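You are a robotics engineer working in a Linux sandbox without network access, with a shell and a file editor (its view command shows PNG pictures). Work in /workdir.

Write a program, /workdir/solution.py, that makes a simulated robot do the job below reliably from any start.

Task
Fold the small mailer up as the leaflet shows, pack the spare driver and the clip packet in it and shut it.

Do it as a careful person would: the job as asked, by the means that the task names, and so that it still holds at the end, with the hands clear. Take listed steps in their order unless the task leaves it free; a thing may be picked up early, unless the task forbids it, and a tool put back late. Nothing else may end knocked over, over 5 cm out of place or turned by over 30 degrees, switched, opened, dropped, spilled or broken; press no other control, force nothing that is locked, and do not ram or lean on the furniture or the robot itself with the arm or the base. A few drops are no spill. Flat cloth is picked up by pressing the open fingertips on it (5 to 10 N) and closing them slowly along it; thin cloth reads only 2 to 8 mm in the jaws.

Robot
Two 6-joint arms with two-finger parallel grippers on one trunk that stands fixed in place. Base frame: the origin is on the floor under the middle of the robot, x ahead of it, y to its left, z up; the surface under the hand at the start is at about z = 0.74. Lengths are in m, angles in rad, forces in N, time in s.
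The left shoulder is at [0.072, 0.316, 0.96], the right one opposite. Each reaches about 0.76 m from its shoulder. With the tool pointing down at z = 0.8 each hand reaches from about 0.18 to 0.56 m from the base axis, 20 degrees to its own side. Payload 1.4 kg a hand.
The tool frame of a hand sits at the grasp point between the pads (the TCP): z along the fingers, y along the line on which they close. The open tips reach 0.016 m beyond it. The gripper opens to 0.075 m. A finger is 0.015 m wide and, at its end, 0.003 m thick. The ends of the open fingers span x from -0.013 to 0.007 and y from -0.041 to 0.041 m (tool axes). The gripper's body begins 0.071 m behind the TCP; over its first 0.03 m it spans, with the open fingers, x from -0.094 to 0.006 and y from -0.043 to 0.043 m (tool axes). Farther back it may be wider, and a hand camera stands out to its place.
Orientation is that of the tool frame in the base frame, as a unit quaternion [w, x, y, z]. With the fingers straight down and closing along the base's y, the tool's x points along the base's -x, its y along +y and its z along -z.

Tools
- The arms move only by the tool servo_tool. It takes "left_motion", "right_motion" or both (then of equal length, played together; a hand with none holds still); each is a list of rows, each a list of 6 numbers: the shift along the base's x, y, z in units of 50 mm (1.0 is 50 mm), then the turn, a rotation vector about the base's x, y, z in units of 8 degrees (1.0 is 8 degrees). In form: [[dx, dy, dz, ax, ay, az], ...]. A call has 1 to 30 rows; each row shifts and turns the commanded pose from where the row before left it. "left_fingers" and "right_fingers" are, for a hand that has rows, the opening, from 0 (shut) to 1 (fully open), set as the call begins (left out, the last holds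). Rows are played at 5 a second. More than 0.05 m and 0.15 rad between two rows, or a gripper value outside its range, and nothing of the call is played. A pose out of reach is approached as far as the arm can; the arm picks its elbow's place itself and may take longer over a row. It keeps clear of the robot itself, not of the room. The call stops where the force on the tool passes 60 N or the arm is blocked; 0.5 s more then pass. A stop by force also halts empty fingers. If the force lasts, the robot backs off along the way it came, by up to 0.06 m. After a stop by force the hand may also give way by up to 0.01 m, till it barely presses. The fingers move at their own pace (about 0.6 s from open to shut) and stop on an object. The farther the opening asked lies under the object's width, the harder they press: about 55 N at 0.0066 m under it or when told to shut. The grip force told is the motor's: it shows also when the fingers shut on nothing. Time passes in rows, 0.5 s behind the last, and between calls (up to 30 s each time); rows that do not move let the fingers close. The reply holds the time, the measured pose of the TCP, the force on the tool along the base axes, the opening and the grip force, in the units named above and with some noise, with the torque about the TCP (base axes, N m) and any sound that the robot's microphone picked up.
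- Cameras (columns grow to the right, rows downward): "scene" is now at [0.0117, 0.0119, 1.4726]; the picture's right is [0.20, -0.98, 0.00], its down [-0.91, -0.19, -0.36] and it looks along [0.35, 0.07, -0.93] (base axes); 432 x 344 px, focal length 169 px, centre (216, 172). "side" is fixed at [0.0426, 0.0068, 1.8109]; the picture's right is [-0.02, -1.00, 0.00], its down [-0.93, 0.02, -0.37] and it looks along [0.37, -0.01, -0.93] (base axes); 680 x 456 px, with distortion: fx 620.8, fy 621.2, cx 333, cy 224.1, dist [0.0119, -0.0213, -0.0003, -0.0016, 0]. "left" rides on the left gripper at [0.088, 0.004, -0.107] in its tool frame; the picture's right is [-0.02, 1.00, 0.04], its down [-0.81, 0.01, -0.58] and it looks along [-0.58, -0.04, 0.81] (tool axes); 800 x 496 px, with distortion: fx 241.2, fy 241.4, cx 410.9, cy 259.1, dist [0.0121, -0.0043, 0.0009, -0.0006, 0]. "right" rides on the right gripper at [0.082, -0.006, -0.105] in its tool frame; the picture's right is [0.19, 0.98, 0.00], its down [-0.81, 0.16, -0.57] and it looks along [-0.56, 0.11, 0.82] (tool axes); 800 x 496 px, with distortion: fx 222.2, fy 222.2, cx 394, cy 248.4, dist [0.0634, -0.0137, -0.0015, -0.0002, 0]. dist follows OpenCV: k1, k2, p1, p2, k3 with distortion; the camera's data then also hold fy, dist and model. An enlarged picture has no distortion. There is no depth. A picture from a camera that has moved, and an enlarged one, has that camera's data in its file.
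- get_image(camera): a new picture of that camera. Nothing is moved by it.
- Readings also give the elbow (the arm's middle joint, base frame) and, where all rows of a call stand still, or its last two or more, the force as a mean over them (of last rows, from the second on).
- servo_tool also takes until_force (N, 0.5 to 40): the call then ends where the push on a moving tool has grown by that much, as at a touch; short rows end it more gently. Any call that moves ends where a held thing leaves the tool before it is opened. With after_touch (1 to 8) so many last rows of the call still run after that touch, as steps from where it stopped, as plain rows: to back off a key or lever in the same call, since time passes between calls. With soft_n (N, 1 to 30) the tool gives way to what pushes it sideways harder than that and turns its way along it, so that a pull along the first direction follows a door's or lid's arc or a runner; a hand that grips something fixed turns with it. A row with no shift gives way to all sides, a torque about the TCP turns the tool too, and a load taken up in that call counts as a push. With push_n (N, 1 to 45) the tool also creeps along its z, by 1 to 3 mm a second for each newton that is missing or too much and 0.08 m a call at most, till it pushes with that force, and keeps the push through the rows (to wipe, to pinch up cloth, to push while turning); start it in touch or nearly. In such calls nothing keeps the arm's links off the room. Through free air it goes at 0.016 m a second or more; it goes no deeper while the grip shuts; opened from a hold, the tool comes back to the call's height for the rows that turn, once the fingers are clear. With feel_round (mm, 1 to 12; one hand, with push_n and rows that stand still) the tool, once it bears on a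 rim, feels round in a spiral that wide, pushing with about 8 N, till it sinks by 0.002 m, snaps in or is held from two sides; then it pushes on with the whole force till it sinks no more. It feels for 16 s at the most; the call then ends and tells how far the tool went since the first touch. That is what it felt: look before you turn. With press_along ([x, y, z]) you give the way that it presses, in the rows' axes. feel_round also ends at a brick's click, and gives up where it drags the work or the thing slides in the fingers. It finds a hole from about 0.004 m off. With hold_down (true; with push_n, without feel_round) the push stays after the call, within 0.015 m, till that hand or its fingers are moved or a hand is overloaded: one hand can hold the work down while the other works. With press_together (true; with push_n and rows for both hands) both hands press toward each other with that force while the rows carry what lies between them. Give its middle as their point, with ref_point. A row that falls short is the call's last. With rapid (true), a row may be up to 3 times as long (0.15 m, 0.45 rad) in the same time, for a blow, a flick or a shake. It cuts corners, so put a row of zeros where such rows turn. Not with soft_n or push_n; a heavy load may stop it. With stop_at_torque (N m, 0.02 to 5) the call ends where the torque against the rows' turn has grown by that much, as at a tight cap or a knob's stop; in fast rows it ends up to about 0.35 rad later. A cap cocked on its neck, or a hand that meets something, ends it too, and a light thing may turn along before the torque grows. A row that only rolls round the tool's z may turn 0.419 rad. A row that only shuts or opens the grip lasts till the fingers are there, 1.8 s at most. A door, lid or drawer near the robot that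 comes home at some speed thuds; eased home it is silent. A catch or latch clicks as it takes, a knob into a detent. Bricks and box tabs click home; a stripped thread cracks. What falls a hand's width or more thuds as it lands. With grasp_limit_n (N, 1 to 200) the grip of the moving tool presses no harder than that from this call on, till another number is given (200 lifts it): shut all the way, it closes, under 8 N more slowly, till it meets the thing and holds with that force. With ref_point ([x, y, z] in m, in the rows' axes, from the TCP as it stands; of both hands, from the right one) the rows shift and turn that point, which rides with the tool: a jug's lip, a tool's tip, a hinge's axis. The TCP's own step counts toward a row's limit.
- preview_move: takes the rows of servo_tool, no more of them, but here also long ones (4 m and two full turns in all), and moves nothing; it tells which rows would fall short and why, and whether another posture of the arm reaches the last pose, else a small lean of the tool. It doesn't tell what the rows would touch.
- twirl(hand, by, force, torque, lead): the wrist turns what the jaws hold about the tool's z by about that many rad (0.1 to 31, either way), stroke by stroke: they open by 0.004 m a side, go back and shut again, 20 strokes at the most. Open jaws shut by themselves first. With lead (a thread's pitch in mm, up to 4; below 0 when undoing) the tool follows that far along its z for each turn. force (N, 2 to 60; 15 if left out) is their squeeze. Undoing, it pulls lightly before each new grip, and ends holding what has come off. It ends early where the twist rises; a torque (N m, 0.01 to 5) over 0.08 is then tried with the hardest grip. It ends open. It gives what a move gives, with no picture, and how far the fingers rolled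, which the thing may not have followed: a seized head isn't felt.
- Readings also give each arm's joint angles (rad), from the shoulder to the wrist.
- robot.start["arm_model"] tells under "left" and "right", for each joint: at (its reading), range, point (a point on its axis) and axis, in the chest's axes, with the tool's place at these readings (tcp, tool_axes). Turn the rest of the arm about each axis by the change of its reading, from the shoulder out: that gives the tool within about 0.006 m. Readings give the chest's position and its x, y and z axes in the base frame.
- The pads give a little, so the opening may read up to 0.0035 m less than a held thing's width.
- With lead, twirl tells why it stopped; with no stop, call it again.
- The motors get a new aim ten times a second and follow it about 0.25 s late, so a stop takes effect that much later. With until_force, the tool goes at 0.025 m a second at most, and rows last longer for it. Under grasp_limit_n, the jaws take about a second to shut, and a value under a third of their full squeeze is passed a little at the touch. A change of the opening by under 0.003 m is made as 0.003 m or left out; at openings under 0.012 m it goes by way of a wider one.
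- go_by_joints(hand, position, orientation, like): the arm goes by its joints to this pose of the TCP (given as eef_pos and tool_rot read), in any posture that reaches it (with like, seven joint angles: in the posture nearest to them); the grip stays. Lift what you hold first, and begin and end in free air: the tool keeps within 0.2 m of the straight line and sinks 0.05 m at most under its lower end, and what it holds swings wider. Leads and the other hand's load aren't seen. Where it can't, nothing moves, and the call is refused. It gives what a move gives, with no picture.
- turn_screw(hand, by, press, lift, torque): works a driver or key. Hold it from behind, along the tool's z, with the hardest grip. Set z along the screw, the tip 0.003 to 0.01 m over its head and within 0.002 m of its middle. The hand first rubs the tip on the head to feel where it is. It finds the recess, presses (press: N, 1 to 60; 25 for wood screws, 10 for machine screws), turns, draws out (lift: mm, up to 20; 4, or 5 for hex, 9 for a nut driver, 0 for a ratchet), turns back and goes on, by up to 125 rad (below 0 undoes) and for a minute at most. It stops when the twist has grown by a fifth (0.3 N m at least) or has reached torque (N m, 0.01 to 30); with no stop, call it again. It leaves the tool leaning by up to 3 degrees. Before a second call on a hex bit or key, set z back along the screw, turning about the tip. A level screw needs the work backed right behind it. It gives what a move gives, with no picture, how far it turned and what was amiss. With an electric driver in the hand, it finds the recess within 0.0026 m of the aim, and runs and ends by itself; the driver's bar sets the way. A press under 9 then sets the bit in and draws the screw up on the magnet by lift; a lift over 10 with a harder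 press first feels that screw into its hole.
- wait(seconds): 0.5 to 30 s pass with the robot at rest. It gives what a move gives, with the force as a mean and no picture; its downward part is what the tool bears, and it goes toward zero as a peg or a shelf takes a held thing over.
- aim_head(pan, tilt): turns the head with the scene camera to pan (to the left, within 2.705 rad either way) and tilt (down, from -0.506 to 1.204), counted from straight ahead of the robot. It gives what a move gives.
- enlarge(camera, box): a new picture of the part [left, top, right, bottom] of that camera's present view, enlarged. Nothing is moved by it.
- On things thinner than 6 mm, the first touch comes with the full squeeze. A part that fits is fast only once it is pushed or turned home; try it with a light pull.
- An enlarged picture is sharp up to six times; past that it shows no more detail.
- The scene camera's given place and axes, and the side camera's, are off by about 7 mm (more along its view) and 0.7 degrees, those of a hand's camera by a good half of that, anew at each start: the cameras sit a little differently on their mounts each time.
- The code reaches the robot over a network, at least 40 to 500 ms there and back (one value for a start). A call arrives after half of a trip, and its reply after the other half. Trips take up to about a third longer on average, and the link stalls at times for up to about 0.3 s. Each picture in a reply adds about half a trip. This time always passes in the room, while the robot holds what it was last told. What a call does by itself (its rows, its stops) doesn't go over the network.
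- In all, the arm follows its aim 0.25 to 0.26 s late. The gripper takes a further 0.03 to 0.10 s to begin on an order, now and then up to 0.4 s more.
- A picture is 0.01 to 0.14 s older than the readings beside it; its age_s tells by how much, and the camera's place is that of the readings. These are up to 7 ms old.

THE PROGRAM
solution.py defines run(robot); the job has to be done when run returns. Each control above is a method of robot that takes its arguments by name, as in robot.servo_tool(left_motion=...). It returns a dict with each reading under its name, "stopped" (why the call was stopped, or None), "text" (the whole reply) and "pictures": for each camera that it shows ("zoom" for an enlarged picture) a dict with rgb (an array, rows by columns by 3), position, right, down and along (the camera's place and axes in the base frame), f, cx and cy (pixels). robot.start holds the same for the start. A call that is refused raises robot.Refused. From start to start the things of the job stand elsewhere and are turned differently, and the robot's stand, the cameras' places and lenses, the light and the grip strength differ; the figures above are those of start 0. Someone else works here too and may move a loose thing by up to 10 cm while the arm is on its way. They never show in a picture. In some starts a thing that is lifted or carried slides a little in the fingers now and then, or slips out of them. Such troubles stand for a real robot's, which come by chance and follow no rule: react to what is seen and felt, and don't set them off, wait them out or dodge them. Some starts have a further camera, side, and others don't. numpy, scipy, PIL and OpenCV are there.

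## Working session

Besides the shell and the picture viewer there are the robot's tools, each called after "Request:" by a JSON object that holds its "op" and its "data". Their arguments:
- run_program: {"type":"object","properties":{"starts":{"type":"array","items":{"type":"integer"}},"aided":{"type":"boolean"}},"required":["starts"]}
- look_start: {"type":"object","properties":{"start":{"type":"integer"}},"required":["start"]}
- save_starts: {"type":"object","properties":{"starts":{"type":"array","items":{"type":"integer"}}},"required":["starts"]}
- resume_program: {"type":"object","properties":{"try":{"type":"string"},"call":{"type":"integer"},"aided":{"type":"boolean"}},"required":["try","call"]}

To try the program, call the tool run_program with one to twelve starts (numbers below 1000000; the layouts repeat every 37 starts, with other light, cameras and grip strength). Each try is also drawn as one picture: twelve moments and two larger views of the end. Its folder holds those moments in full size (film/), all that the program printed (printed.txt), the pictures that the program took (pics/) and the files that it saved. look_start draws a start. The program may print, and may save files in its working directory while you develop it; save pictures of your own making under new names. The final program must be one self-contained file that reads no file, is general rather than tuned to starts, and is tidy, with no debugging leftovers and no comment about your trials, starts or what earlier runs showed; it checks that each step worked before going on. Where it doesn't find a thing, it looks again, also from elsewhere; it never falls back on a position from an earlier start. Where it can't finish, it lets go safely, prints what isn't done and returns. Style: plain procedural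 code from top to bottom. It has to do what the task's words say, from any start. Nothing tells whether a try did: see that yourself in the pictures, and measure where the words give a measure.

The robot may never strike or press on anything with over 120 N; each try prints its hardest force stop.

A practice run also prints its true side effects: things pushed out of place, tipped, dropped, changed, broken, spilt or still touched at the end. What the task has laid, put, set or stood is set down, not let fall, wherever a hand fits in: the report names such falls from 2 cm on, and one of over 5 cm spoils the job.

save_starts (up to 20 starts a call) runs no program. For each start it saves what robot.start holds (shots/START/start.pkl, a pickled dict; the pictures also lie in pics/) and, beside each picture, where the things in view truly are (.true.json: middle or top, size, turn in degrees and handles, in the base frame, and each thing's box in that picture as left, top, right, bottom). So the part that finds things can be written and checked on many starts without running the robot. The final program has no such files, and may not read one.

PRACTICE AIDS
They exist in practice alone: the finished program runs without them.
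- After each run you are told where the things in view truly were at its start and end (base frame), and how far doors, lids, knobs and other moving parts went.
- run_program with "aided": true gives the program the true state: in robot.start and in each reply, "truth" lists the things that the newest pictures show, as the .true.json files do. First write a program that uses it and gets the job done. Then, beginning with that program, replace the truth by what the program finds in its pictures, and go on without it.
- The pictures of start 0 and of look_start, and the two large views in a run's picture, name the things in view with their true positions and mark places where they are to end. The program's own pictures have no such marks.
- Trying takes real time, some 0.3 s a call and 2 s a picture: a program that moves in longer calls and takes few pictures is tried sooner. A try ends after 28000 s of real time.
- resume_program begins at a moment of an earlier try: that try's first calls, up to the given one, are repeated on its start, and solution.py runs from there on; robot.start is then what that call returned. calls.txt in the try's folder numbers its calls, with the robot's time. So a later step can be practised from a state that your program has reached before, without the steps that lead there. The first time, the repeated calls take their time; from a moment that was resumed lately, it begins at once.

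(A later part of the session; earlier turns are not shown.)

```bash
cd /workdir; cat src/c_see.py src/g_main.py
```

```text
# ---------------------------------------------------------------- cameras

GRID = 4  # mm per cell of a map of the table
AREA = (100, 900, -700, 700)  # what such a map covers: x from and to, y from and to
HEAD_SPREAD = np.array([7, 7, 12, .012, .012, .012])


def given_pose(picture):
    u, _, vt = np.linalg.svd(np.c_[picture['right'], picture['down'], picture['along']])
    return pose(1000 * np.array(picture['position']), u @ vt)


def view_of(camera, picture):
    """A picture together with the transform from the base frame to its camera's frame."""
    if camera == 'scene':
        T = given_pose(picture) @ twist(S['head'])
    else:
        T = hand_pose(camera) @ inv(reading(camera)) @ given_pose(picture) @ twist(S['cal'][camera][16:])
    return dict(picture, camera=camera, rgb=picture['rgb'].astype(np.float32), base=inv(T))


def photo(camera):
    return view_of(camera, call('get_image', camera=camera)['pictures'][camera])


def pixels(view, Q):
    """Where points given in the camera's frame show in its picture."""
    z = np.maximum(Q[..., 2], 1)
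    x, y = Q[..., 0] / z, Q[..., 1] / z
    if view.get('dist') is not None:
        k1, k2, p1, p2, k3 = view['dist']
        r = np.minimum(x * x + y * y, 4.5)
        g = 1 + r * (k1 + r * (k2 + r * k3))
        x, y = x * g + 2 * p1 * x * y + p2 * (r + 2 * x * x), y * g + p1 * (r + 2 * y * y) + 2 * p2 * x * y
    return np.stack([view['cx'] - .5 + view['f'] * x, view['cy'] - .5 + view.get('fy', view['f']) * y], -1)


def close_up(points, border):
    """An enlarged picture from the scene camera that shows these points with a border round them."""
    scene = S['scene']
    Q = apply(scene['base'], points)
    uv = pixels(scene, Q)
    size = np.array(scene['rgb'].shape[1::-1])
    share = np.max((np.ptp(uv, axis=0) + 2 * border * scene['f'] / Q[:, 2].mean()) / size)
    half = np.clip(share, 1 / 6, .99) * size / 2
    middle = np.clip((uv.min(0) + uv.max(0)) / 2, half, size - half)
    box = np.r_[middle - half, middle + half].round().astype(int).tolist()
    return view_of('scene', call('enlarge', camera='scene', box=box)['pictures']['zoom'])


def sample(image, uv):
    return map_coordinates(image, [uv[..., 1], uv[..., 0]], order=1, mode='nearest')


def blur(image, sigma):
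    return cv2.GaussianBlur(image.astype(np.float32), (0, 0), sigma)


def morph(mask, operation, size):
    return cv2.morphologyEx(mask.astype(np.uint8), operation, np.ones((size, size), np.uint8))


def map_points(area=AREA, cell=GRID, height=0):
    """A grid of points on a level plane at a height over the table: rows along x, columns along y."""
    x, y = np.meshgrid(np.arange(*area[:2], cell), np.arange(*area[2:], cell), indexing='ij')
    return np.dstack([x, y, np.full(x.shape, S['table'] + height)])


def colours_at(view, points):
    """The colours that a picture shows at a grid of points; black where they are out of view."""
    uv = pixels(view, apply(view['base'], points)).astype(np.float32)
    return cv2.remap(view['rgb'], np.clip(uv, -9, 9999), None, cv2.INTER_LINEAR)


def footprint(box):
    """The cells of the table's map that the flat blank covers when it lies at box."""
    cells = (apply(box, OUTLINE)[:, 1::-1] - [AREA[2], AREA[0]]) / GRID
    shape = (AREA[1] - AREA[0]) // GRID, (AREA[3] - AREA[2]) // GRID
    return cv2.fillPoly(np.zeros(shape, np.uint8), [np.round(cells).astype(np.int32)], 1)


# ---------------------------------------------------------------- the flat blank and the table

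def search_blank(view, yaws):
    """Where the blank's brown shape fits a picture best, and how well, up to 1."""
    top = colours_at(view, map_points()) + 4
    warmth = np.log(top[..., 0] / top[..., 2])
    seen = top.min(2) > 4
    cool = np.percentile(warmth[50:150, 75:275][seen[50:150, 75:275]], 25)
    warmth = np.where(seen, np.clip(warmth - cool, .15, .6), .25).astype(np.float32)
    best = 0, None
    for yaw in yaws:
        box = frame([AREA[0] + 240, AREA[2] + 240, S['table']], rz=yaw) @ pose(-MIDDLE)
        inside = footprint(box)[:120, :120].astype(np.float32)
        ring = morph(inside, cv2.MORPH_DILATE, 11) - inside
        score = cv2.matchTemplate(warmth, inside / inside.sum() - ring / ring.sum(), cv2.TM_CCORR) / .45
        if score.max() > best[0]:
            i, j = np.unravel_index(score.argmax(), score.shape)
            best = score.max(), pose([i * GRID, j * GRID, 0]) @ box
    return best


def outline_samples():
    """Points along the blank's outline and its two slots, with the outward directions there."""
    slots = [np.array([(x - 2.35, -10.9, CARD), (x - 2.35, 10.9, CARD), (x + 2.35, 10.9, CARD), (x + 2.35, -10.9, CARD)])
             for x in (-81.6, 81.6)]
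    points, normals = [], []
    for loop in [OUTLINE] + slots:
        for a, b in zip(loop, np.roll(loop, -1, 0)):
            n = int(norm(b - a) / 4)
            if norm(b - a) >= 5 and abs(a[0] + b[0]) < 420:
                points += [a + (b - a) * (k + .5) / n for k in range(n)]
                normals += [np.cross(b - a, [0, 0, 1]) / norm(b - a)] * n
    return np.array(points), np.array(normals)


def find_edges(view, M, warmth, hidden, reach):
    """Outline points, the pixels within reach of them where the brown ends, and the normals there."""
    points, normals = outline_samples()
    Q = apply(M, points)
    uv = pixels(view, Q)
    along = pixels(view, apply(M, points + .1 * np.cross([0, 0, 1], normals))) - uv
    across = along[:, ::-1] * [1, -1] / (norm(along, axis=1)[:, None] + 1e-12)
    scale = np.sum(across * (pixels(view, apply(M, points + normals)) - uv), 1)
    across *= np.sign(scale)[:, None]
    offsets = np.arange(-reach, reach + .01, .5)
    lines = uv[:, None] + offsets[:, None] * across[:, None]
    drop = sample(warmth, lines - across[:, None]) - sample(warmth, lines + across[:, None])
    k = np.clip(drop.argmax(1), 1, len(offsets) - 2)
    before, peak, after = (drop[np.arange(len(k)), k + d] for d in (-1, 0, 1))
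    fine = np.clip((before - after) / np.minimum(before - 2 * peak + after, -1e-6) / 4, -.5, .5)
    found = uv + (offsets[k] + fine)[:, None] * across
    narrow = (abs(points[:, 0]) < 131) & (abs(points[:, 1]) < 56)
    good = ((uv > 4) & (uv < np.array(warmth.shape[::-1]) - 5)).all(1) & (norm(Q[:, :2], axis=1) < 1.9 * Q[:, 2])
    good &= (~narrow | (abs(scale) > 1.5) & (reach < 6)) & (peak > 9) & (sample(hidden, found) < .1)
    return points[good], found[good], across[good]


def fit_blank(view, box):
    """Fit the blank's outline to a picture. Gives its pose in the camera's frame and a weight matrix for
    errors of that pose, or None if the outline isn't there."""
    warmth, light = blur(view['rgb'][..., 0] - view['rgb'][..., 2], .8), blur(view['rgb'].mean(2), 1)
    dark = light < .55 * np.median(light[warmth > .7 * np.percentile(warmth, 97)])
    hidden = morph(morph(dark, cv2.MORPH_OPEN, 7), cv2.MORPH_DILATE, 9).astype(np.float32)
    M = view['base'] @ box
    units = np.array([10, 10, 10, .01, .01, .01])

    def misses(x):
        return np.sum((pixels(view, apply(twist(x * units) @ M, points)) - found) * across, 1)

    for reach in (30, 20, 12, 6, 3, 2.5):
        points, found, across = find_edges(view, M, warmth, hidden, reach)
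        if len(points) < 50:
            return None
        damping = np.repeat([reach / 3, .1], 3)
        fit = least_squares(lambda x: np.r_[misses(x), damping * x], np.zeros(6), loss='cauchy',
                            f_scale=max(.4, reach / 6))
        M = twist(fit.x * units) @ M
    left_over = misses(np.zeros(6))
    if np.median(abs(left_over)) > .45:
        return None
    J = np.array([(misses(d * 1e-3) - left_over) / 1e-3 for d in np.eye(6)]).T / units
    covariance = inv(J.T @ J + 1e-6 * np.eye(6)) + np.diag([.2] * 3 + [.0008] * 3) ** 2
    return M, np.linalg.cholesky(inv(covariance)).T


def learn_colours(view, box):
    """Note how the table and the card look to this camera."""
    points, inside = map_points(), footprint(box)
    top = colours_at(view, points)
    card = np.median(top[(morph(inside, cv2.MORPH_ERODE, 5) > 0) & (top[..., 0] > 1.1 * top[..., 2])], 0)
    ring = morph(inside, cv2.MORPH_DILATE, 25) > morph(inside, cv2.MORPH_DILATE, 7)
    ring &= (points[..., 0] > apply(box, MIDDLE)[0] - 30) & (top.mean(2) > .5 * card.mean())
    S['colours'][view['camera']] = np.median(top[ring], 0), card


def find_blank():
    """Find the flat blank with the scene camera. Returns the sighting, for the calibration."""
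    for pan in (None, .3, -.3, 0):
        if pan is not None:
            stand_by(WIDE, 180)
            call('aim_head', pan=pan, tilt=1.0)
        S['scene'] = photo('scene')
        score, box = search_blank(S['scene'], range(0, 360, 4))
        if score < .25:
            continue
        view = close_up(apply(box, OUTLINE), 40)
        fit = fit_blank(view, box)
        if fit:
            seen = inv(view['base']) @ fit[0]
            eye, middle = inv(view['base'])[:3, 3], apply(seen, MIDDLE)
            middle = eye + (middle - eye) * (S['table'] - eye[2]) / (middle[2] - eye[2])
            S['box'] = frame(middle, rz=bearing(seen[:, 0])) @ pose(-MIDDLE)
            learn_colours(view, S['box'])
            return {'camera': 'scene', 'mount': given_pose(view), 'fit': fit}
    raise RuntimeError('the flat mailer was not found')


def table_mask(top):
    """The cells of a map that have the table's colour."""
    ratio = np.log((blur(top, .7) + 4) / (S['colours']['scene'][0] + 4))
    return (np.ptp(ratio, axis=2) < .11) & (abs(ratio.mean(2)) < .35)


def find_table_edge():
    """The table's near edge, as a and b in x = a + b y."""
    top = colours_at(close_up(map_points((150, 460, -450, 460), 150).reshape(-1, 3), 0), map_points())
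    table, light = table_mask(top).astype(np.float32), np.log(top.mean(2) + 4)
    a, b, y = np.meshgrid(np.arange(150, 480, 2.), np.arange(-.4, .4, .01), np.arange(-400, 401, 8), indexing='ij')
    uv = np.stack([y - AREA[2], a + b * y - AREA[0]], -1) / GRID
    step = np.clip(sample(light, uv + [0, 1]) - sample(light, uv - [0, 1]), 0, .3)
    score = (step * sample(table, uv + [0, 3]) * sample(table, uv + [0, 10])).sum(2)
    return a[..., 0].flat[score.argmax()], b[..., 0].flat[score.argmax()]


def behind_edge(points):
    """How far points lie from the table's near edge."""
    a, b = S['edge']
    return (points[..., 0] - a - b * points[..., 1]) / np.hypot(1, b)


# ---------------------------------------------------------------- calibration

WIDE = (150, 580, 250)  # a place for the hands that leaves the whole table in view


def fingertip_marks(opening):
    return np.array([[5.5, s * (opening / 2 + 1), 15] for s in (-1, 1)])


def find_fingertips(view, mount, opening):
    """The pixels of both dark fingertips in a hand's picture, or None if their ground isn't plain."""
    light, tips = blur(view['rgb'].mean(2), .7), []
    for mark in fingertip_marks(opening):
        tip, shank = pixels(view, apply(inv(mount), [mark, mark - [5, -np.sign(mark[1]), 15]]))
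        along = (tip - shank) / norm(tip - shank) * view['f'] / 250
        grid = (tip + np.arange(-30, 22, .25)[:, None, None] * along
                + np.arange(-24, 24, .25)[:, None] * [along[1], -along[0]])
        patch = sample(light, grid)
        finger, ground = np.percentile(patch[:60], 8), np.median(patch[130:])
        labels = cv2.connectedComponents((patch < (finger + ground) / 2).astype(np.uint8))[1]
        if ground - finger < 20 or patch[170:].std() > 12 or not labels[0].any():
            return None
        i, j = np.nonzero(labels == np.bincount(labels[0][labels[0] > 0]).argmax())
        tips.append(grid[i.max(), j[i >= i.max() - 4]].mean(0))
    return np.array(tips)


def sight_blank(h, search):
    """What a hand's camera sees of the blank, as a list of one sighting or none."""
    view = photo(h)
    mount = inv(reading(h)) @ given_pose(view)
    tips = find_fingertips(view, mount, gap(h))
    if tips is not None:
        S['tips'][h].append({'pixels': tips, 'view': dict(view, rgb=None), 'mount': mount, 'gap': gap(h)})
    box = search_blank(view, bearing(S['box'][:, 0]) + np.arange(-12, 13, 3))[1] if search else S['box']
    fit = None if box is None else fit_blank(view, box)
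    if not fit:
        return []
    if search:
        learn_colours(dict(view, base=fit[0] @ inv(S['box'])), S['box'])
    return [{'camera': h, 'mount': mount, 'fit': fit, 'posture': posture(h, reading(h))}]


def calibrate(sightings):
    """Fit the errors of both arms and all cameras to these sightings of the blank and to earlier ones."""
    S['rounds'].append((S['box'], sightings))

    def unpack(x):
        boxes = [pose([20 * u, 20 * v, 741 + 10 * x[50] - box[2, 3]]) @ box @ frame(rz=3 * w)
                 for (box, _), (u, v, w) in zip(S['rounds'], x[51:].reshape(-1, 3))]
        return {L: CAL_MEAN + x[:22] * CAL_SPREAD, R: CAL_MEAN + x[22:44] * CAL_SPREAD}, x[44:50] * HEAD_SPREAD, boxes

    def misses(x):
        cal, head, boxes = unpack(x)
        out = [x]
        for box, (_, seen) in zip(boxes, S['rounds']):
            for one in seen:
                h, (M, weight) = one['camera'], one['fit']
                if h == 'scene':
                    camera = one['mount'] @ twist(head)
                else:
                    camera = true_pose(h, *one['posture'], cal[h]) @ one['mount'] @ twist(cal[h][16:])
                D = inv(camera) @ box @ inv(M)
                miss = weight @ np.r_[D[:3, 3], D[2, 1], D[0, 2], D[1, 0]]
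                out.append(miss / (1 + miss @ miss / tolerance ** 2) ** .25)
        for h, tips in S['tips'].items():
            for last in tips[-1:]:
                marks = apply(inv(last['mount'] @ twist(cal[h][16:])), fingertip_marks(last['gap']))
                out.append((pixels(last['view'], marks) - np.median([t['pixels'] for t in tips], 0)).ravel() / .4)
        return np.concatenate(out)

    x = np.zeros(51 + 3 * len(S['rounds']))
    for tolerance in (1000, 4):
        x = least_squares(misses, x, max_nfev=5, method='trf', x_scale=10).x
    S['cal'], S['head'], boxes = unpack(x)
    S['box'], S['table'] = boxes[-1], boxes[-1][2, 3]
    S['scene'] = view_of('scene', S['scene'])


def calibrate_roughly():
    """Look at the blank from well above, wherever it lies."""
    stand_by()
    sightings = [find_blank()]
    middle = apply(S['box'], MIDDLE)
    for h, s in SIDE.items():
        sightings += sight_blank(h, True)
        y = np.clip(s * middle[1] + 60, 70, 260)
        facing = np.clip(bearing([300 - middle[0], y + 40 - s * middle[1]]) % 360, 110, 180)
        for x, z, turned, lean in ((370, 130, -35, 0), (370, 100, 35, 0), (400, 110, 0, 20)):
            way = at([x, s * y, S['table'] + z], s * (facing + turned), lean * cos(facing), s * lean * sin(facing))
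            go({h: swing_to(h, way)}, still=1)
            trim(h)
            sightings += sight_blank(h, True)
        stand_by()
    calibrate(sightings)


def calibrate_closely():
    """Look at the blank in its working place, from postures like those of the work."""
    sightings = [find_blank()]
    poses = [((-30, 60, 90), 150, 10, 0), ((-10, 70, 50), 150, 0, 70), ((20, 40, 60), 145, 45, 80),
             ((20, 50, 60), 100, 35, 0), ((30, 50, 60), 185, 35, 0), ((40, 40, 60), 125, 50, -80),
             ((-10, 70, 50), 150, 0, -70)]
    middle = apply(S['box'], MIDDLE)
    for h, s in SIDE.items():
        seen = sight_blank(h, True)
        for (x, y, z), side, lean, roll in poses:
            way = at(middle + [x, s * y, z], s * (side - roll), lean * cos(side), s * lean * sin(side))
            go({h: swing_to(h, way)}, still=1)
            trim(h)
            seen += sight_blank(h, False)
        stand_by()
        if len(seen) < 4:
            raise RuntimeError(f"the {h} hand's camera doesn't make out the mailer")
        sightings += seen
    calibrate(sightings)


# ---------------------------------------------------------------- the job

def perform(step):
    """Do a step, or let go if it is cut short, and bring the hands back to their sides."""
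    for action in (step, stand_by, stand_by):
        try:
            action()
            if action is stand_by:
                return
        except (InterruptedError, S['robot'].Refused):
            let_go()
    raise RuntimeError("the hands can't be drawn back")


def work_through(failure, *stages):
    """Each stage is a step and a test of its result. Always do the step after the last result that shows."""
    tries, S['try'] = [0] * len(stages), 0
    while True:
        k = max([k + 1 for k, (_, done) in enumerate(stages) if done()], default=0)
        if k == len(stages):
            return
        if tries[k] == 4:
            raise RuntimeError(failure)
        S['try'] = tries[k]
        tries[k] += 1
        perform(stages[k][0])
        look()


def folded(angle, *names):
    return lambda: all(S['folds'][name] >= angle for name in names)


def stands(wall):
    return lambda: S['folds'][wall] >= 86 - 2 * S['try']


def in_place():
    off = inv(working_place(-90)) @ S['box']
    return norm(off[:2, 3]) < 20 and abs(bearing(off[:, 0])) < 8


def side_started():
    return on_panel(own('inner'), S['folds'], [-208 * SIDE[who(L)], 0, 0])[0][2] > 7


def side_rolled():
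    outer, top, inner = (S['folds'][own(name)] for name in ('outer', 'top', 'inner'))
    return outer > 80 and outer + top + inner > 255


def tuck_inside():
    _, y, z = on_panel('tuck', S['folds'], [0, 260, 0])[0]
    return y > -60 and z < 52


def clear_table():
    for name in (DRIVER, PACKET):
        find_item(name)
    for name in (DRIVER, PACKET) * 6:
        if not is_parked(name):
            stand_by(WIDE, 180)
            perform(lambda: park(name))
            find_item(DRIVER)
            find_item(PACKET)
    if not (is_parked(DRIVER) and is_parked(PACKET)):
        raise RuntimeError('there is no room to fold the mailer')


def place_blank():
    yaw = 0 if S['box'][0, 0] > 0 else 180
    slide_to(turning_place(), None, 50)
    slide_to(turning_place(), yaw, 60)
    slide_to(apply(working_place(yaw), MIDDLE), yaw, 10)


def fold_box():
    S['flip'] = S['box'][0, 0] < 0
    work_through("the back wall doesn't stay up", (start_tuck, folded(8, 'tuck')),
                 (start_back_wall, folded(18, 'back')), (fold_back_wall, stands('back')))
    work_through("the front wall doesn't stay up", (start_front_wall, folded(6, 'front')),
                 (fold_front_wall, stands('front')))
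    work_through("the mailer can't be turned", (lambda: carry_mailer(working_place(-90)), in_place))
    for S['flip'] in (False, True):
        work_through("a side can't be lifted", (start_side, side_started))
    for S['flip'] in (False, True):
        work_through("the ears don't stay in", (fold_ears, folded(79, own('front ear'), own('back ear'))))
    for S['flip'] in (True, False):
        creased = folded(30, own('top'))
        work_through("a side wall doesn't lock", (start_side, side_started), (raise_side, folded(18, own('outer'))),
                     (crease_side, creased), (straighten_walls, lambda: creased() and folded(83, 'front', 'back')()),
                     (roll_side, side_rolled), (regrip_side, lambda: side_rolled() and who(L) in S['locked']))


def pack_box():
    for name in (DRIVER, PACKET):
        find_item(name)
        for _ in range(6):
            if is_packed(name):
                break
            perform(lambda: pack(name) if handy_grip(S['items'][name]) else park(name))
            look()
            find_item(name)
        else:
            raise RuntimeError(f"the {name} can't be packed")


def shut_box():
    S['flip'] = False
    work_through("the tuck doesn't stay folded", (fold_tuck, folded(52, 'tuck')))
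    work_through("the wings don't stay folded", (fold_wings, folded(88, 'left wing', 'right wing')))
    for S['flip'] in (True, False):
        work_through("a wing doesn't stand square", (square_wing, lambda: S['folds'][own('wing')] < 98))
    work_through("the lid doesn't stay shut", (tuck_in, tuck_inside), (press_lid, lambda: tuck_inside() and S['folds']['lid'] > 84))


def run(robot):
    S.update(robot=robot, reply=robot.start, clicks=0, flip=False, table=741, head=np.zeros(6), rounds=[],
             cal=dict.fromkeys(SIDE, CAL_MEAN), trims=dict.fromkeys(SIDE, 0), tips={L: [], R: []},
             colours={}, items={}, folds=dict.fromkeys(PANELS, 0), changed=[], locked=set())
    S['cmd'] = {h: reading(h) for h in SIDE}
    left_to_do = 'folded, packed and shut'
    try:
        stand_by(WIDE, 180)
        call('aim_head', pan=0, tilt=1.0)
        find_blank()
        calibrate_roughly()
        stand_by(WIDE, 180)
        S['edge'] = find_table_edge()
        clear_table()
        place_blank()
        calibrate_closely()
        fold_box()
        left_to_do = 'packed and shut'
        pack_box()
        left_to_do = 'shut'
        shut_box()
    except (RuntimeError, InterruptedError, robot.Refused) as trouble:
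        let_go()
        print(f'The mailer is not {left_to_do}: {trouble}.')
```

```bash
cd /workdir; cat src/f_folds.py; cat src/x_dev.py; cat src/mk.py src/t_pics.py
```

```text
# ---------------------------------------------------------------- the front and back wall

def expect(angles):
    """Note the folds that a step should leave; the next look checks them."""
    S['folds'].update(angles)
    S['changed'] += list(angles)


def pry(role, crease, out, camera, span, angle, side_lean=0):
    """Start a flap that lies flat: one finger stands at its crease, the other grips its edge and tilts it up."""
    out = np.array(out)
    s = np.sign(out @ [sin(camera), -cos(camera)])

    def way(tilt, z, down=0, inward=0, slack=0):
        lean = (3 - tilt) * out + side_lean * np.array([cos(camera), sin(camera)])
        bears = crease + (.3 * span * out if tilt < 1 else 0 * out)
        return loaded(at([*crease, z], camera, *lean, -s * (span + slack) / 2), [*(-inward * out), -down], [*bears, z])

    approach(role, way(0, 90), jaws=span + 11)
    act(role, way(0, 10))
    act(role, [way(0, 1), way(0, 1, 5)], step=6)
    act(role, way(0, 1, 5), jaws=span, still=1)
    act(role, [way(0, 1, 17), way(0, 1, 34)], step=15)
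    act(role, way(0, 1, 34, 4), jaws=0, grip=12, still=3)
    for k in (2, 4, 6, 8):
        act(role, [way(angle * n / 8, 1, 34, 4) for n in (k - 1, k)], step=10)
    wait(2)
    act(role, way(angle, 1, 17), jaws=span + 12, grip=200)
    act(role, [way(angle, 1, slack=12), way(angle - 5, 25, slack=12), way(3, 80)], step=20)


def start_tuck():
    expect({'tuck': 21})
    pry(L, (-20, 205), (0, 1), 180, 55.7, 39, 8)


def start_back_wall():
    """Slide a finger under the raised tuck and the lid, and lift them until the back crease gives."""
    def fork(p, lean, force=(0, 0, 0)):
        return at(p, 180, 0, lean, 37.5, force)

    def under(angle, force):
        point, push = on_panel('back', {'back': angle}, [20, 178, -CARD])
        return fork(point, np.interp(angle, [15, 75], [69, 38]), push * force)

    expect({'back': 35, 'lid': 0, 'tuck': S['folds']['tuck']})
    floor = at([60, 10, 2], 180, 0, -40, -2)
    hold_down(R, floor, 18)
    approach(L, fork([20, 300, 60], 60), jaws=75)
    act(L, fork([20, 272, 8], 69))
    act(L, [fork([20, 235, 3], 69), fork([20, 200, 4], 69, [0, -1, 0]), fork([20, 180, 6], 69, [0, -1.5, .5])], step=12)
    act(L, [under(a, 1.5) for a in np.arange(7.5, 76, 7.5)], step=15)
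    wait(3)
    act(L, [under(a, 0) for a in (60, 45, 33)] + [fork([20, 244, 123], 60)], step=25)
    ease_off(R, floor, 18)


def overfold(role, way, s):
    """Push a wall on until it will spring back to upright, and give the crease time to set."""
    for force in range(8, 23, 2):
        _, y, z = fingertip(role)
        angle = bearing([s * y - 51.5, z]) + 1
        if angle > 150.5 + 2 * S['try']:
            break
        act(role, way(angle + 4, force), step=12, still=2)
    wait(5)
    act(role, [way(a, 0) for a in (145, 130, 110, 90, 70, 55)], jaws=5, step=20)


def fold_back_wall():
    def way(angle, force):
        radius = np.interp(angle, [40, 90, 130], [105, 60, 54])
        point, push = on_panel('back', {'back': angle}, [40, 51.5 + radius, -2.5])
        return at(point, 180, 0, np.interp(angle, [90, 145], [62, 45]), -2, push * force * 50 / radius)

    expect({'back': 90, 'left back ear': -28, 'right back ear': -28})
    front = at([55, -90, 2], 170, 0, -56, -2)
    hold_down(R, front, 11, 70)
    act(R, loaded(front, [0, 2, -11]))
    approach(L, at([40, 290, 70], 180, 0, 62), jaws=0)
    act(L, [at([40, 260, 60], 180, 0, 62), way(25, 0)])
    act(L, [way(a - 2, a / 30) for a in range(30, 141, 10)] + [way(140, 5)], step=15)
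    overfold(L, way, 1)
    ease_off(R, front, 11)
    act(L, at([20, 200, 120], 180, 0, 40))


def start_front_wall():
    expect({'front': 13})
    pry(R, (40, -47), (0, -1), 180, 62.4, 34, 10)


def fold_front_wall():
    def way(angle, force):
        point, push = on_panel('front', {'front': angle}, [48, -96.5, -2.5])
        return at(point, 180, np.interp(angle, [60, 120], [0, 11]),
                  np.interp(angle, [15, 45, 120, 160], [-54, -62, -58, -43]), 2, push * force)

    expect({'front': 90, 'back': 80, 'left front ear': -28, 'right front ear': -28})
    approach(L, at([-190, 160, 140], 180, -10, 0), jaws=0)
    act(L, [at([-170, -10, 100], 180, -22, -5), at([-25, 3, 50], 180, -24, -7)])
    hold_down(L, at([-15, 15, 2], 180, -24, -7), 32, 25)
    approach(R, at([48, -190, 70], 180, 0, -50), jaws=0)
    act(R, [at([48, -130, 3], 180, 0, -54), at([48, -105, 1], 180, 0, -54)], step=15)
    act(R, [way(a, np.interp(a, [25, 40, 110, 140], [3, 4.6, 4.7, 5.5])) for a in np.linspace(16, 140, 14)], step=12)
    overfold(R, way, -1)
    act(R, at([30, -150, 80], 180, 0, -50), step=20)
    upright = at([-15, 15, 2], 180, -24, 2)
    act(L, [pressed(upright, force) for force in (20, 12, 3)], jaws=6, step=15)
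    act(L, [pressed(upright, -3), at([-25, 5, 30], 180, -24, -5)], step=12)
    act(L, [at([-170, -10, 100], 180, -22, -5), at([-190, 160, 140], 180, -10, 0)])


def carry_mailer(goal):
    """Take the mailer by its front wall and slide it to the goal."""
    way, start = at([-66, -53, 36], 180, -25, 0), S['box']
    approach(L, at([-190, 100, 140], 180, -10, 0), jaws=40)
    act(L, [at([-170, -40, 110], 180, -22, 0), raised(way, 50), way])
    close_jaws(who(L), placed(way), 15)
    if gap(who(L)) > .8:
        change = inv(start) @ goal
        go({who(L): [start @ frame(t * change[:3, 3], rz=t * bearing(change[:, 0])) @ inv(start) @ placed(way)
                     for t in np.linspace(0, 1, 17)[1:]]}, still=1)
        S['box'] = goal
    act(L, way, jaws=40, grip=200, still=1)
    act(L, [raised(way, 60), at([-190, -60, 130], 190, -20, 0)])


# ---------------------------------------------------------------- the sides

EAR_ANGLES = (-40, 0, 45, 90, 135)
EAR_POSTURES = {  # the camera's bearing and the wrist's leans at those angles of the ear
    'front': ((210, -5, -38), (200, -15, -38), (220, -35, -30), (255, -48, -18), (265, -55, -13)),
    'back': ((243, -52, 2), (243, -53, 7), (245, -55, 8), (270, -55, -22), (270, -55, -30))}
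BESIDE = at([-190, -30, 120], 270, -20, -20)
FLOOR_HOLD = at([38, 0, 2], 345, 25, -20)


def start_side():
    expect({own('inner'): 18})
    pry(L, (-142, -22), (-1, 0), 270, 66.7, 38, 15)


def fold_ear(wall, s):
    ear = f'left {wall} ear'

    def way(angle, force):
        folds = {wall: np.interp(angle, [-50, 0, 90, 135], [82, 87, 87, 84]), ear: angle}
        point, push = on_panel(ear, folds, [-119.8, s * 62.5, -5])
        return at(point, *[np.interp(angle, EAR_ANGLES, v) for v in zip(*EAR_POSTURES[wall])], force=push * force)

    expect({own(wall + ' ear'): 87})
    entry = (210, -10, -30) if s < 0 else (260, -52, -5)
    act(L, [at([x, s * y, z], *entry) for x, y, z in ((-160, 90, 40), (-135, 102, 25), (-110, 98, 12))])
    act(L, [way(a, 1.5) for a in range(-30, 136, 15)], step=12)
    act(L, way(147 + 4 * s + 4 * S['try'], 2 + .3 * S['try']), step=12)
    wait(5)
    act(L, [way(a, 0) for a in (130, 110, 85, 65)] + [at([-160, 0, 40], 270, -50, -15)], step=20)


def fold_ears():
    floor = at([25, 0, 2], 0, 25, -12)
    hold_down(R, floor, 18)
    approach(L, at([-170, -110, 110], 240, -25, -25), jaws=0)
    for wall, s in (('front', -1), ('back', 1)):
        if S['folds'][own(wall + ' ear')] < 81:
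            fold_ear(wall, s)
    ease_off(R, floor, 18)


def raise_side():
    def way(x, z, lean, force=0):
        return at([x, -22, z], 270, -lean, 0, 2, np.array([.5, 0, .8]) * force)

    expect({own('outer'): 35, own('inner'): 20})
    hold_down(R, FLOOR_HOLD, 18)
    approach(L, way(-250, 50, 40), jaws=0)
    act(L, way(-230, 4, 54))
    act(L, way(-204, 1, 54), step=12)
    arc = (-198, 15, 56), (-187, 35, 60), (-172, 55, 62), (-152, 75, 62), (-125, 90, 62), (-95, 97, 55)
    act(L, [way(*point, 1) for point in arc], step=10)
    wait(4)
    act(L, [way(-125, 90, 55), way(-200, 55, 65)])
    ease_off(R, FLOOR_HOLD, 18)


def crease_side():
    """Pinch the side at the top of its outer wall and bend it there, so that it will roll at both creases."""
    def way(outer, slope, off=0):
        point, _ = on_panel('left outer', {'left outer': outer}, [-146.4, -15, 0])
        return frame(point, ry=slope - 90) @ at([0, 0, off], 270, 0, -28)

    outer = S['folds'][own('outer')]
    slope = outer + S['folds'][own('top')] + S['folds'][own('inner')]
    expect({own('outer'): 32, own('top'): 45, own('inner'): 15})
    approach(L, way(outer, slope - 20, 90), jaws=36)
    act(L, way(outer, slope, 80))
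    act(L, way(outer, slope), step=15)
    act(L, way(outer, slope), jaws=0, still=2)
    act(L, [way(33, 70), way(30, 85), way(24, 100), way(17, 113)], step=8)
    wait(6)
    act(L, [way(24, 100), way(32, 90)], step=8)
    act(L, way(32, 90), jaws=30, still=1)
    act(L, [way(32, 88, 80), BESIDE])


def straighten_walls():
    """Nudge the front and back wall upright, so that their ears lie low enough for the side to roll over."""
    def behind_wing(angle, x=-114, force=0):
        return at(on_panel('back', {'back': angle}, [x, 168, -7])[0], 270, -55, -15, force=[0, -force, 0])

    def before_front(x, y, force=0):
        return at([x, y, 45], 180, -25, -20, force=[0, force, 0])

    hold_down(R, FLOOR_HOLD, 18)
    if S['folds']['back'] < 85:
        expect({'back': 90})
        approach(L, at([-220, 0, 110], 270, -45, -15), jaws=0)
        act(L, [behind_wing(52, -170), behind_wing(52)])
        act(L, [behind_wing(70), behind_wing(93, force=1 + .5 * S['try'])], step=15)
        act(L, [behind_wing(72), behind_wing(72, -220)])
    if S['folds']['front'] < 85:
        expect({'front': 88})
        approach(L, at([-220, -90, 100], 225, -25, -20), jaws=0)
        act(L, [before_front(-150, -100), before_front(-70, -100), before_front(-70, -75)])
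        act(L, [before_front(-70, -58), before_front(-70, -55, 1.5 + S['try'])], step=8)
        act(L, [before_front(-70, -100), before_front(-150, -100)])
    ease_off(R, FLOOR_HOLD, 18)


def astride_side(x, z, lean, span=44, force=(0, 0, 0)):
    """Waypoint with the outer fingertip at x and z, and the force at the inner one."""
    way = frame([x, -4, z], ry=-lean) @ at([0, 0, 0], 270, 0, -28, span / 2)
    return loaded(way, force, apply(way, [0, -span / 2, TIP]))


def roll_side():
    """Stand the outer wall up with one finger while the other rolls the inner wall over the ears."""
    way = astride_side
    hold_down(R, FLOOR_HOLD, 18)
    approach(L, way(-200, 100, 40), jaws=44)
    act(L, [way(-175, 20, 66), way(-135, 12, 68), way(-124, 21, 66, force=(.5, 0, .5)),
            way(-110, 35, 60, force=(1, 0, 0))], step=12)
    act(L, [way(-89, 40, 50, force=(2, 0, 0)), way(-89, 40, 30, force=(2, 0, 0)),
            way(-89, 38, 22, force=(1.5, 0, -2))], step=8)
    act(L, [way(-89, 30, 16, force=(1.5, 0, -2)), way(-89, 24, 12, force=(1.5, 0, -3)),
            way(-89.5, 7, 7, force=(1, 0, -3))], step=8)
    lock_side()


def regrip_side():
    hold_down(R, FLOOR_HOLD, 18)
    approach(L, pose([0, -20, 0]) @ astride_side(-98, 90, 6, 32), jaws=32)
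    act(L, astride_side(-98, 10, 3, 32), step=15)
    lock_side()


def lock_side():
    """Squeeze the rolled wall, rocking so that its tab rides over the floor, then push the tab into its slot."""
    way, clicks = astride_side, S['clicks']
    expect({own('outer'): 90, own('top'): 81, own('inner'): 98})
    act(L, way(-89.5, 7, 1, 32, (.5, 0, -1)), jaws=32, still=1)
    act(L, way(-89.8, 11, -1, 26), jaws=0, grip=30, still=3)
    for lean in (9, 0, 8, 0, 7, 0):
        span = gap(who(L))
        if span < 9.3 and lean:
            break
        act(L, way(-89.8, 11, lean, max(span - 6, 9.6)), jaws=0, grip=30 if span > 15 else 50, turn_step=3, still=1)
    for lean, grip, force in ((-7, 50, 20), (-7, 25, 24), (-4, 12, 24), (0, 12, 2)):
        act(L, way(-89.8, 9, lean, 9.6, (0, 0, -force)), jaws=0, grip=grip, step=20, turn_step=4, still=2)
    act(L, way(-90, 10, 6, 10), jaws=55, grip=200, still=2)
    act(L, pose([0, -20, 0]) @ way(-90, 90, 10, 10))
    ease_off(R, FLOOR_HOLD, 18)
    ridge = at([-83, -3, 62], 200, -10, -25)
    act(L, raised(ridge, 30), jaws=0)
    act(L, [raised(ridge, 6), ridge, pressed(ridge, 6), pressed(ridge, 14 + 4 * S['try'])], step=8, still=2)
    act(L, [pressed(ridge, 4), raised(ridge, 10), raised(ridge, 40)], step=15)
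    if S['clicks'] > clicks:
        S['locked'].add(who(L))


# ---------------------------------------------------------------- the lid

LID_GRIP = mirrored(at([-52, 51.5, 105], 0, -55, 0))
WING_PINCH = at([-47, 50, 105], 0, -55, 0)
RIDGE_HOLD = at([85, 0, 60], 255, 17, -8)
TUCK_ANGLES = (10, 45, 90, 135, 170)
TUCK_POSTURES = (290, -70, -20), (290, -55, -12), (280, -40, -20), (270, -30, -45), (260, -25, -55)


def grip_lid():
    """Pinch the upright lid from the side, and bring the mailer back to its place by it."""
    approach(R, at([210, 0, 170], 230, 40, -10), jaws=40)
    act(R, drawn(LID_GRIP, 120))
    act(R, LID_GRIP, step=20)
    act(R, LID_GRIP, jaws=0, still=2)
    S['box'] = working_place(-90)
    act(R, LID_GRIP, step=10, still=2)


def release_lid():
    act(R, LID_GRIP, jaws=40, still=1)
    act(R, drawn(LID_GRIP, 130))


def push_flap(path, **args):
    """Push a flap of the lid while the hand that holds the lid takes up the force."""
    act(L, path, other=[loaded(LID_GRIP, -way[:3, 4], way[:3, 5]) for way in path], **args)


def sweep_flap(way, angles, force):
    """Push a flap through these angles, the harder the more the fingertip lags. Returns the force at the end."""
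    for first in range(0, len(angles), 3):
        path = [way(angle, force) for angle in angles[first:first + 3]]
        push_flap(path, step=12)
        lag = shortfall(who(L), placed(path[-1])) @ placed(path[-1])[:3, 4] / force
        force = np.clip(force + .15 * (lag - 2), 3, 9)
    return force


def fold_tuck():
    """Fold the tuck only so far that it still springs against the front wall: that holds the lid shut."""
    def way(angle, force, off=4):
        point, push = on_panel('tuck', {'back': 90, 'tuck': angle}, [-20, 244, -off])
        return at(point, *[np.interp(angle, TUCK_ANGLES, v) for v in zip(*TUCK_POSTURES)], force=push * force)

    expect({'tuck': 65})
    above = at([-140, 0, 230], 280, -55, -20)
    grip_lid()
    approach(L, above, jaws=0)
    act(L, raised(way(5, 0, 12), 45))
    act(L, way(5, 0, 12), step=20)
    sweep_flap(way, np.linspace(10, 116 + 8 * S['try'], 12), 4 + S['try'])
    wait(5)
    push_flap([way(a, 0) for a in range(110, 29, -20)], step=20)
    act(L, above)
    release_lid()


def pinch_wing():
    """Sweep a wing round with one finger and pinch it flat against the lid."""
    def way(angle, force, jaws=75, off=4):
        point, push = on_panel('left wing', {'back': 90, 'left wing': angle}, [-107, 156.5, -off])
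        return at(point, 0, -55, 0, jaws / 2 + 1.5, push * force)

    approach(L, drawn(way(0, 0, off=15), 70), jaws=75)
    act(L, way(0, 0, off=15), step=20)
    force = sweep_flap(way, range(10, 151, 10), 3.5)
    for jaws in (60, 45, 30, 15):
        push_flap([way(150 + (75 - jaws) / 4, force, jaws)], jaws=jaws)
    act(L, pose([0, -1.5, 0]) @ WING_PINCH, jaws=0, other=LID_GRIP, still=2)
    wait(4)


def with_lid(way, angle):
    """A waypoint on the upright lid, carried along as the lid swings to an angle."""
    return panel_pose('lid', {'back': 90, 'lid': angle}) @ inv(panel_pose('lid', {'back': 90})) @ way


def fold_wings():
    """Fold both wings, and while both hands pinch them, bend the lid's own crease."""
    expect({'lid': 24, 'left wing': 103, 'right wing': 103})
    S['flip'] = False
    grip_lid()
    pinch_wing()
    release_lid()
    S['flip'] = True
    pinch_wing()
    act_both([pressed(with_lid(WING_PINCH, a), 3) for a in range(9, 55, 9)], step=12)
    wait(5)
    act_both([with_lid(WING_PINCH, a) for a in (45, 35, 24)], step=12)
    clear = with_lid(pose([0, -28, 0]) @ WING_PINCH, 24)
    act_both(clear, jaws=75, step=10, still=1)
    act_both(drawn(clear, 90), step=12)


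def square_wing():
    """A pinched wing leans inward. Reach in under the tuck and draw it out until it stands square."""
    def way(x):
        return at(on_panel('lid', S['folds'], [x, 157, 37])[0], 160, -20, -58)

    expect({own('wing'): 90})
    hold_down(R, RIDGE_HOLD, 7)
    approach(L, drawn(way(-55), 90), jaws=0)
    act(L, way(-50), step=15)
    act(L, way(-71 - 4 * S['try']), step=8, still=1)
    act(L, [way(-55), drawn(way(-55), 90)], step=15)
    ease_off(R, RIDGE_HOLD, 7)


def tuck_in():
    """Fold the tuck in with one finger, close the other on the lid, and steer the tuck in behind the front wall."""
    def on_tuck(lid, tuck, jaws=75):
        point, push = on_panel('tuck', {'back': 90, 'lid': lid, 'tuck': tuck}, [-15, 239, -CARD])
        way = frame(point, rx=np.interp(tuck, [65, 118], [0, 12])) @ at([0, 0, 0], 180, -22, 0, -jaws / 2)
        return loaded(way, push * np.interp(tuck, [65, 118], [1, 3.8]) + extra)

    def on_lid(lid, jaws, inward, down=1.3, tilt=None):
        T = panel_pose('lid', {'back': 90, 'lid': lid})
        tilt = np.interp(lid, [40, 60], [12, 24]) if tilt is None else tilt
        way = frame(apply(T, [-15, 180, -CARD]), rx=tilt) @ at([0, 0, 0], 180, -22, 0, jaws / 2)
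        return loaded(way, T[:3, :3] @ [0, -inward, down])

    extra = np.zeros(3)
    start = S['folds']['lid'] + S['folds']['back'] - 90, S['folds']['tuck']
    expect({'lid': 90, 'tuck': 88, 'left wing': 90, 'right wing': 90})
    hold_down(R, RIDGE_HOLD, 20)
    approach(L, pose([-120, 0, 50]) @ pressed(on_tuck(*start), 0), jaws=75)
    act(L, [raised(on_tuck(*start), 40), raised(on_tuck(*start), 8)])
    for angles in np.linspace(start, (42, 118), 4):
        act(L, on_tuck(*angles), step=6)
        extra = np.clip(extra + .1 * (on_tuck(*angles)[:3, 5] - fingertip(L, -37.5)), -2, 2)
    for jaws in (65, 55, 45, 38):
        act(L, on_tuck(42, 118, jaws), jaws=jaws)
    act(L, [on_lid(a, 34, 2.5) for a in (45, 52, 58, 64, 72)], jaws=34, step=6, still=1)
    for down in (2.5, 4, 6):
        if fingertip(L, 17)[2] < on_lid(72, 34, 0)[2, 5] + 2:
            break
        act(L, on_lid(72, 34, 2, down), still=1)
    for jaws, tilt in ((39, 14), (50, 5), (75, 5)):
        act(L, on_lid(74, jaws, 0, 2.5, tilt), jaws=jaws)
    act(L, [on_lid(a, 75, 0, down, 5) for a, down in ((80, 3), (90, 4), (91, 8), (91, 13))], step=8, still=2)
    wait(3)
    act(L, [on_lid(90, 75, 0, 4, 5), on_lid(88, 75, 0, 0, 5), raised(on_lid(88, 75, 0, 0, 5), 100)], step=12)
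    ease_off(R, RIDGE_HOLD, 20)


def press_lid():
    def way(lid, force):
        return pressed(at(on_panel('lid', {'back': 90, 'lid': lid}, [0, 185, -3])[0], 180, -15, 0), force)

    start = S['folds']['lid']
    expect({'lid': 90, 'tuck': 88})
    approach(L, raised(way(start, 0), 50), jaws=0)
    act(L, [way(start, 0), way(90, 4), way(91, 14)], step=8)
    wait(3)
    ease_off(L, way(90, 0), 14)


# ================================================================ development aids
import sys, time, pickle, base64, zlib, traceback
np.set_printoptions(precision=1, suppress=True, linewidth=250)
D = dict(n=0, A={}, shown={}, stage=0, G=None, things={}, looks=[], jaws={L: 75, R: 75})
DRY = globals().get('DRY', False)
def log(*a):
    with open('log.txt', 'a') as f: print(*a, file=f)
TN = {'front wall': 'front', 'back wall': 'back', 'lid': 'lid', 'tuck flap': 'tuck'}
for w in SIDE:
    TN.update({f'{w} {a}': f'{w} {b}' for a, b in (('front ear',) * 2, ('back ear',) * 2, ('outer wall', 'outer'), ('wall top', 'top'), ('inner wall', 'inner'), ('lid wing', 'wing'))})
def short(k): return k.replace('left ', 'L').replace('right ', 'R').replace('front ear', 'fe').replace('back ear', 'be')
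def eat(r):
    if 'truth' not in r: return
    t = {x['name'].replace('small mailer ', '').replace('small ', ''): x for x in r['truth']}
    D['things'].update(t); D['A'].update({TN[k]: x['now'] for k, x in t.items() if 'now' in x})
    if 'mailer' not in t: return
    m = t['mailer']; P = [(0, 0)]; Q = [m['centre'][:2]]; D['tilt'] = m['tilt']
    for k, v in t.items():
        if 'pivot' in v and (PANELS[TN[k]][0] == 'floor' or any(TN.get(j) == PANELS[TN[k]][0] for j in t)) and TN[k][-4:] not in ('wing', 'tuck'):
            P.append(apply(panel_pose(TN[k], D['A']), np.add([*PANELS[TN[k]][1], 0], [0, 81 * ('back ear' in k) - 81 * ('front ear' in k), 0]))[:2] / 1000); Q.append(v['pivot'][:2])
    P = np.array(P) @ [1, 1j]; Q = np.array(Q) @ [1, 1j]
    z = np.sum((Q - Q.mean()) * np.conj(P - P.mean())) + .003 * np.exp(1j * np.radians(m['yaw'])); z /= abs(z); c = (Q.mean() - z * P.mean()) * 1000
    D['B'] = frame([c.real, c.imag, D.setdefault('tz', m['centre'][2] * 1000)], rz=np.degrees(np.angle(z)))
def box_error():
    E = inv(S['box']) @ (D['B'] if D['G'] is None else D['G'] @ D['B'])
    return np.r_[E[:2, 3], bearing(E[:, 0])]
def ints(v): return '(' + ' '.join('%.0f' % x for x in v) + ')'
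_call = call
def call(name, **args):
    try: r = _call(name, **args)
    except S['robot'].Refused as e:
        log('! REFUSED', name, str(e)[:200]); raise
    D['n'] += 1; eat(r)
    for l in r['text'].split('\n'):
        if name not in ('enlarge', 'get_image') and not l.startswith(('left_', 'right_', 'chest', 'head', 'clock', 'taken', 'stops so', 'left joints allow', 'right joints allow')): log('! TEXT', D['n'], caller(), l[:140])
    return r
def caller():
    f = sys._getframe(1)
    while f.f_code.co_name in ('call', 'play', 'go', 'act', 'act_both', 'push_flap', 'carry', 'check'): f = f.f_back
    return f'{f.f_code.co_name}+{f.f_lineno - f.f_code.co_firstlineno}'
_go = go
def go(paths, jaws=None, **k):
    D['jaws'].update(jaws or {})
    if DRY: check(paths)
    try: _go(paths, jaws, **k)
    finally:
        if 'box' in S and not DRY:
            out = []
            for h, p in paths.items():
                w = np.reshape(p, (-1, 4, 6))[-1]; Bi = inv(S['box']); at_ = apply(Bi @ hand_pose(h) @ inv(w[:, :4]), w[:3, 5])
                out.append(f"{h[0]}{ints(at_)}e{ints(at_ - apply(Bi, w[:3, 5]))}F{ints(np.array(S['reply'].get(h + '_mean force', S['reply'][h + '_force'])) @ S['box'][:3, :3])}g{gap(h):.1f}")
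            if 'B' in D:
                e = box_error()
                if abs(e).max() > 1.5 or D['tilt']: out.append('box' + ints([*e, D['tilt']]))
                ch = {k: v for k, v in D['A'].items() if abs(v - D['shown'].get(k, 0)) > 1.5}; D['shown'].update(ch)
                out += [f'{short(k)}={v:.0f}' for k, v in ch.items()]
            log('.', D['n'], caller(), *out)
_perform = perform
def perform(step):
    D['before'] = dict(S['folds']); D['step'] = step.__name__
    def wrapped():
        try: step()
        except (InterruptedError, S['robot'].Refused) as e:
            log('! CUT', D['n'], step.__name__, str(e)[:100]); raise
    log('>', D['n'], step.__name__, 'flip' * bool(S['flip']), S.get('try') or ''); _perform(wrapped)
_look = globals().get('look')
def look():
    if DRY: return
    rec = dict(n=D['n'], step=D['step'], S=pickle.loads(pickle.dumps({k: S[k] for k in ('box', 'folds', 'changed', 'colours', 'table', 'edge', 'flip')})))
    D['views'] = []; t = time.time()
    if USE_TRUTH:
        close_up(apply(S['box'], np.concatenate([apply(panel_pose(n, S['folds']), np.c_[p[3], 0 * p[3][:, 0]]) for n, p in PANELS.items()])), 40); photo(L); photo(R)
        S['box'] = D['G'] @ D['B']; S['folds'].update(D['A']); S['changed'] = []
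    else: _look()
    rec['views'] = [dict(v, rgb=None) for v in D['views']]
    msg = ['=', D['n'], D['step'], 'moved' + ints(np.r_[(inv(rec['S']['box']) @ S['box'])[:2, 3], bearing((inv(rec['S']['box']) @ S['box'])[:, 0])])]
    if 'B' in D:
        rec.update(A=dict(D['A']), B=D['G'] @ D['B'], tilt=D['tilt'])
        if abs(box_error()).max() > 1 or D['tilt']: msg += ['err', box_error(), 'tilt', D['tilt']]
    for k, v in S['folds'].items():
        tv = D['A'].get(k, v)
        if abs(v - D['before'][k]) > 3 or abs(tv - v) > 4: msg.append(f'{short(k)}={v:.0f}' + (f'/{tv:.0f}' if abs(tv - v) > 2 else ''))
    log(*msg); D['looks'].append(rec); pickle.dump(D['looks'], open('looks.pkl', 'wb'))
_view_of = view_of
def view_of(camera, picture):
    v = _view_of(camera, picture); v['sum'] = int(picture['rgb'].sum(dtype=np.int64)); D.setdefault('views', []).append(v); D['views'] = D['views'][-6:]; return v
_spot = spot_item
def spot_item(name, view, area):
    ok = _spot(name, view, area); t = D['things'].get(name)
    D.setdefault('spots', []).append(dict(name=name, view=dict(view, rgb=None), area=area, truth=t, S={k: S[k] for k in ('colours', 'table')})); pickle.dump(D['spots'], open('spots.pkl', 'wb'))
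    if ok: log('- item', D['n'], name, view['camera'], ints([*S['items'][name][:2, 3], bearing(S['items'][name][:, 0])]), t and 'err' + ints([*(S['items'][name][:2, 3] - 1000 * np.array(t['centre'][:2])), (bearing(S['items'][name][:, 0]) - t['yaw'] + 90) % 180 - 90, t['tilt']]))
    return ok
_drag = slide_blank
def slide_blank(shift, turn):
    log('- drag from', ints([*apply(S['box'], MIDDLE)[:2], bearing(S['box'][:, 0])]), 'by', ints([*shift[:2], turn])); _drag(shift, turn)
_calibrate = calibrate
def calibrate(sightings):
    t = time.time(); _calibrate(sightings); D['G'] = None
    log('- cal', D['n'], ''.join(s['camera'][0] for s in sightings), [len(v) for v in S['tips'].values()], '%.0fs' % (time.time() - t), *(['err', box_error(), 'z %.1f' % (S['table'] - D['tz'])] if 'B' in D else []))
    if 'B' in D and len(S['rounds']) > 1: D['G'] = S['box'] @ inv(D['B'])
def staged(f):
    def g(*a):
        D['stage'] += 1
        if D['stage'] < D.get('from', 0): return
        if D['stage'] > STOP: raise SystemExit
        if not DRY:
            st = {k: v for k, v in S.items() if k not in ('robot', 'reply', 'tips')}; st['scene'] = dict(S['scene'], rgb=S['scene']['rgb'][..., :0])
            pickle.dump((st, {k: v for k, v in D.items() if k not in ('looks', 'views', 'spots')}), open(f"stage{D['stage']}.pkl", 'wb'))
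        log('# stage', D['stage'], 'call', D['n'], 't=%.0f' % S['reply']['clock']); f(*a)
    return g
work_through, pack_box = staged(work_through), staged(pack_box)
_run = run
def run(robot):
    t = time.time()
    try:
        if RESUME:
            st, d = pickle.loads(zlib.decompress(base64.b64decode(RESUME))); S.update({'locked': set(), **st}, robot=robot, reply=robot.start); D.update(d); D['from'] = D['stage']; D['stage'] = 0
            call('wait', seconds=.5)
            fold_box(); pack_box(); shut_box()
        else:
            eat(robot.start); _run(robot)
    except SystemExit: pass
    except Exception: log('! ' + traceback.format_exc()[-700:])
    log('# end', D['n'], 't=%.0f' % S['reply']['clock'], 'real %.0f' % (time.time() - t), 'cpu %.0f' % time.process_time())
# usage: mk.py [truth] [stop=N] [resume=RUN:STAGE] | final
import sys,glob,base64,zlib,pickle
a=dict((x.split('=')+[1])[:2] for x in sys.argv[1:])
s=''.join(open(f).read() for f in sorted(glob.glob('/workdir/src/[a-g]_*.py')))
if 'final' not in a:
    res=None
    if 'resume' in a:
        r,st,k=a['resume'].split(':'); d='/workdir/runs/%03d_start%s'%(int(r),st); b=open(f'{d}/stage{k}.pkl','rb').read()
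        res=base64.b64encode(zlib.compress(b)).decode(); print(d,'call',pickle.loads(b)[1]['n'])
    s+=open('/workdir/src/x_dev.py').read()+f"USE_TRUTH={'truth' in a}\nSTOP={a.get('stop',99)}\nRESUME={res!r}\n"
    if 'extra' in a: s+=open(f"/workdir/src/{a['extra']}.py").read()
open('/workdir/solution.py','w').write(s); compile(s,'s','exec')
# helpers: attach pictures to recorded views
import glob,pickle,os,time,sys,json
from PIL import Image
for f in sorted(glob.glob('/workdir/src/[a-g]_*.py')): exec(open(f).read())
np.set_printoptions(precision=1,suppress=True,linewidth=200)
_IX={}
def attach(d,v):
    if d not in _IX:
        if not os.path.exists(d+'/ix.pkl'): pickle.dump({int(np.array(Image.open(f).convert('RGB')).sum(dtype=np.int64)):f for f in glob.glob(d+'/pics/*.png')},open(d+'/ix.pkl','wb'))
        _IX[d]=pickle.load(open(d+'/ix.pkl','rb'))
    f=_IX[d].get(v['sum'])
    return f and dict(v,rgb=np.array(Image.open(f).convert('RGB'),np.float32),file=f)
```

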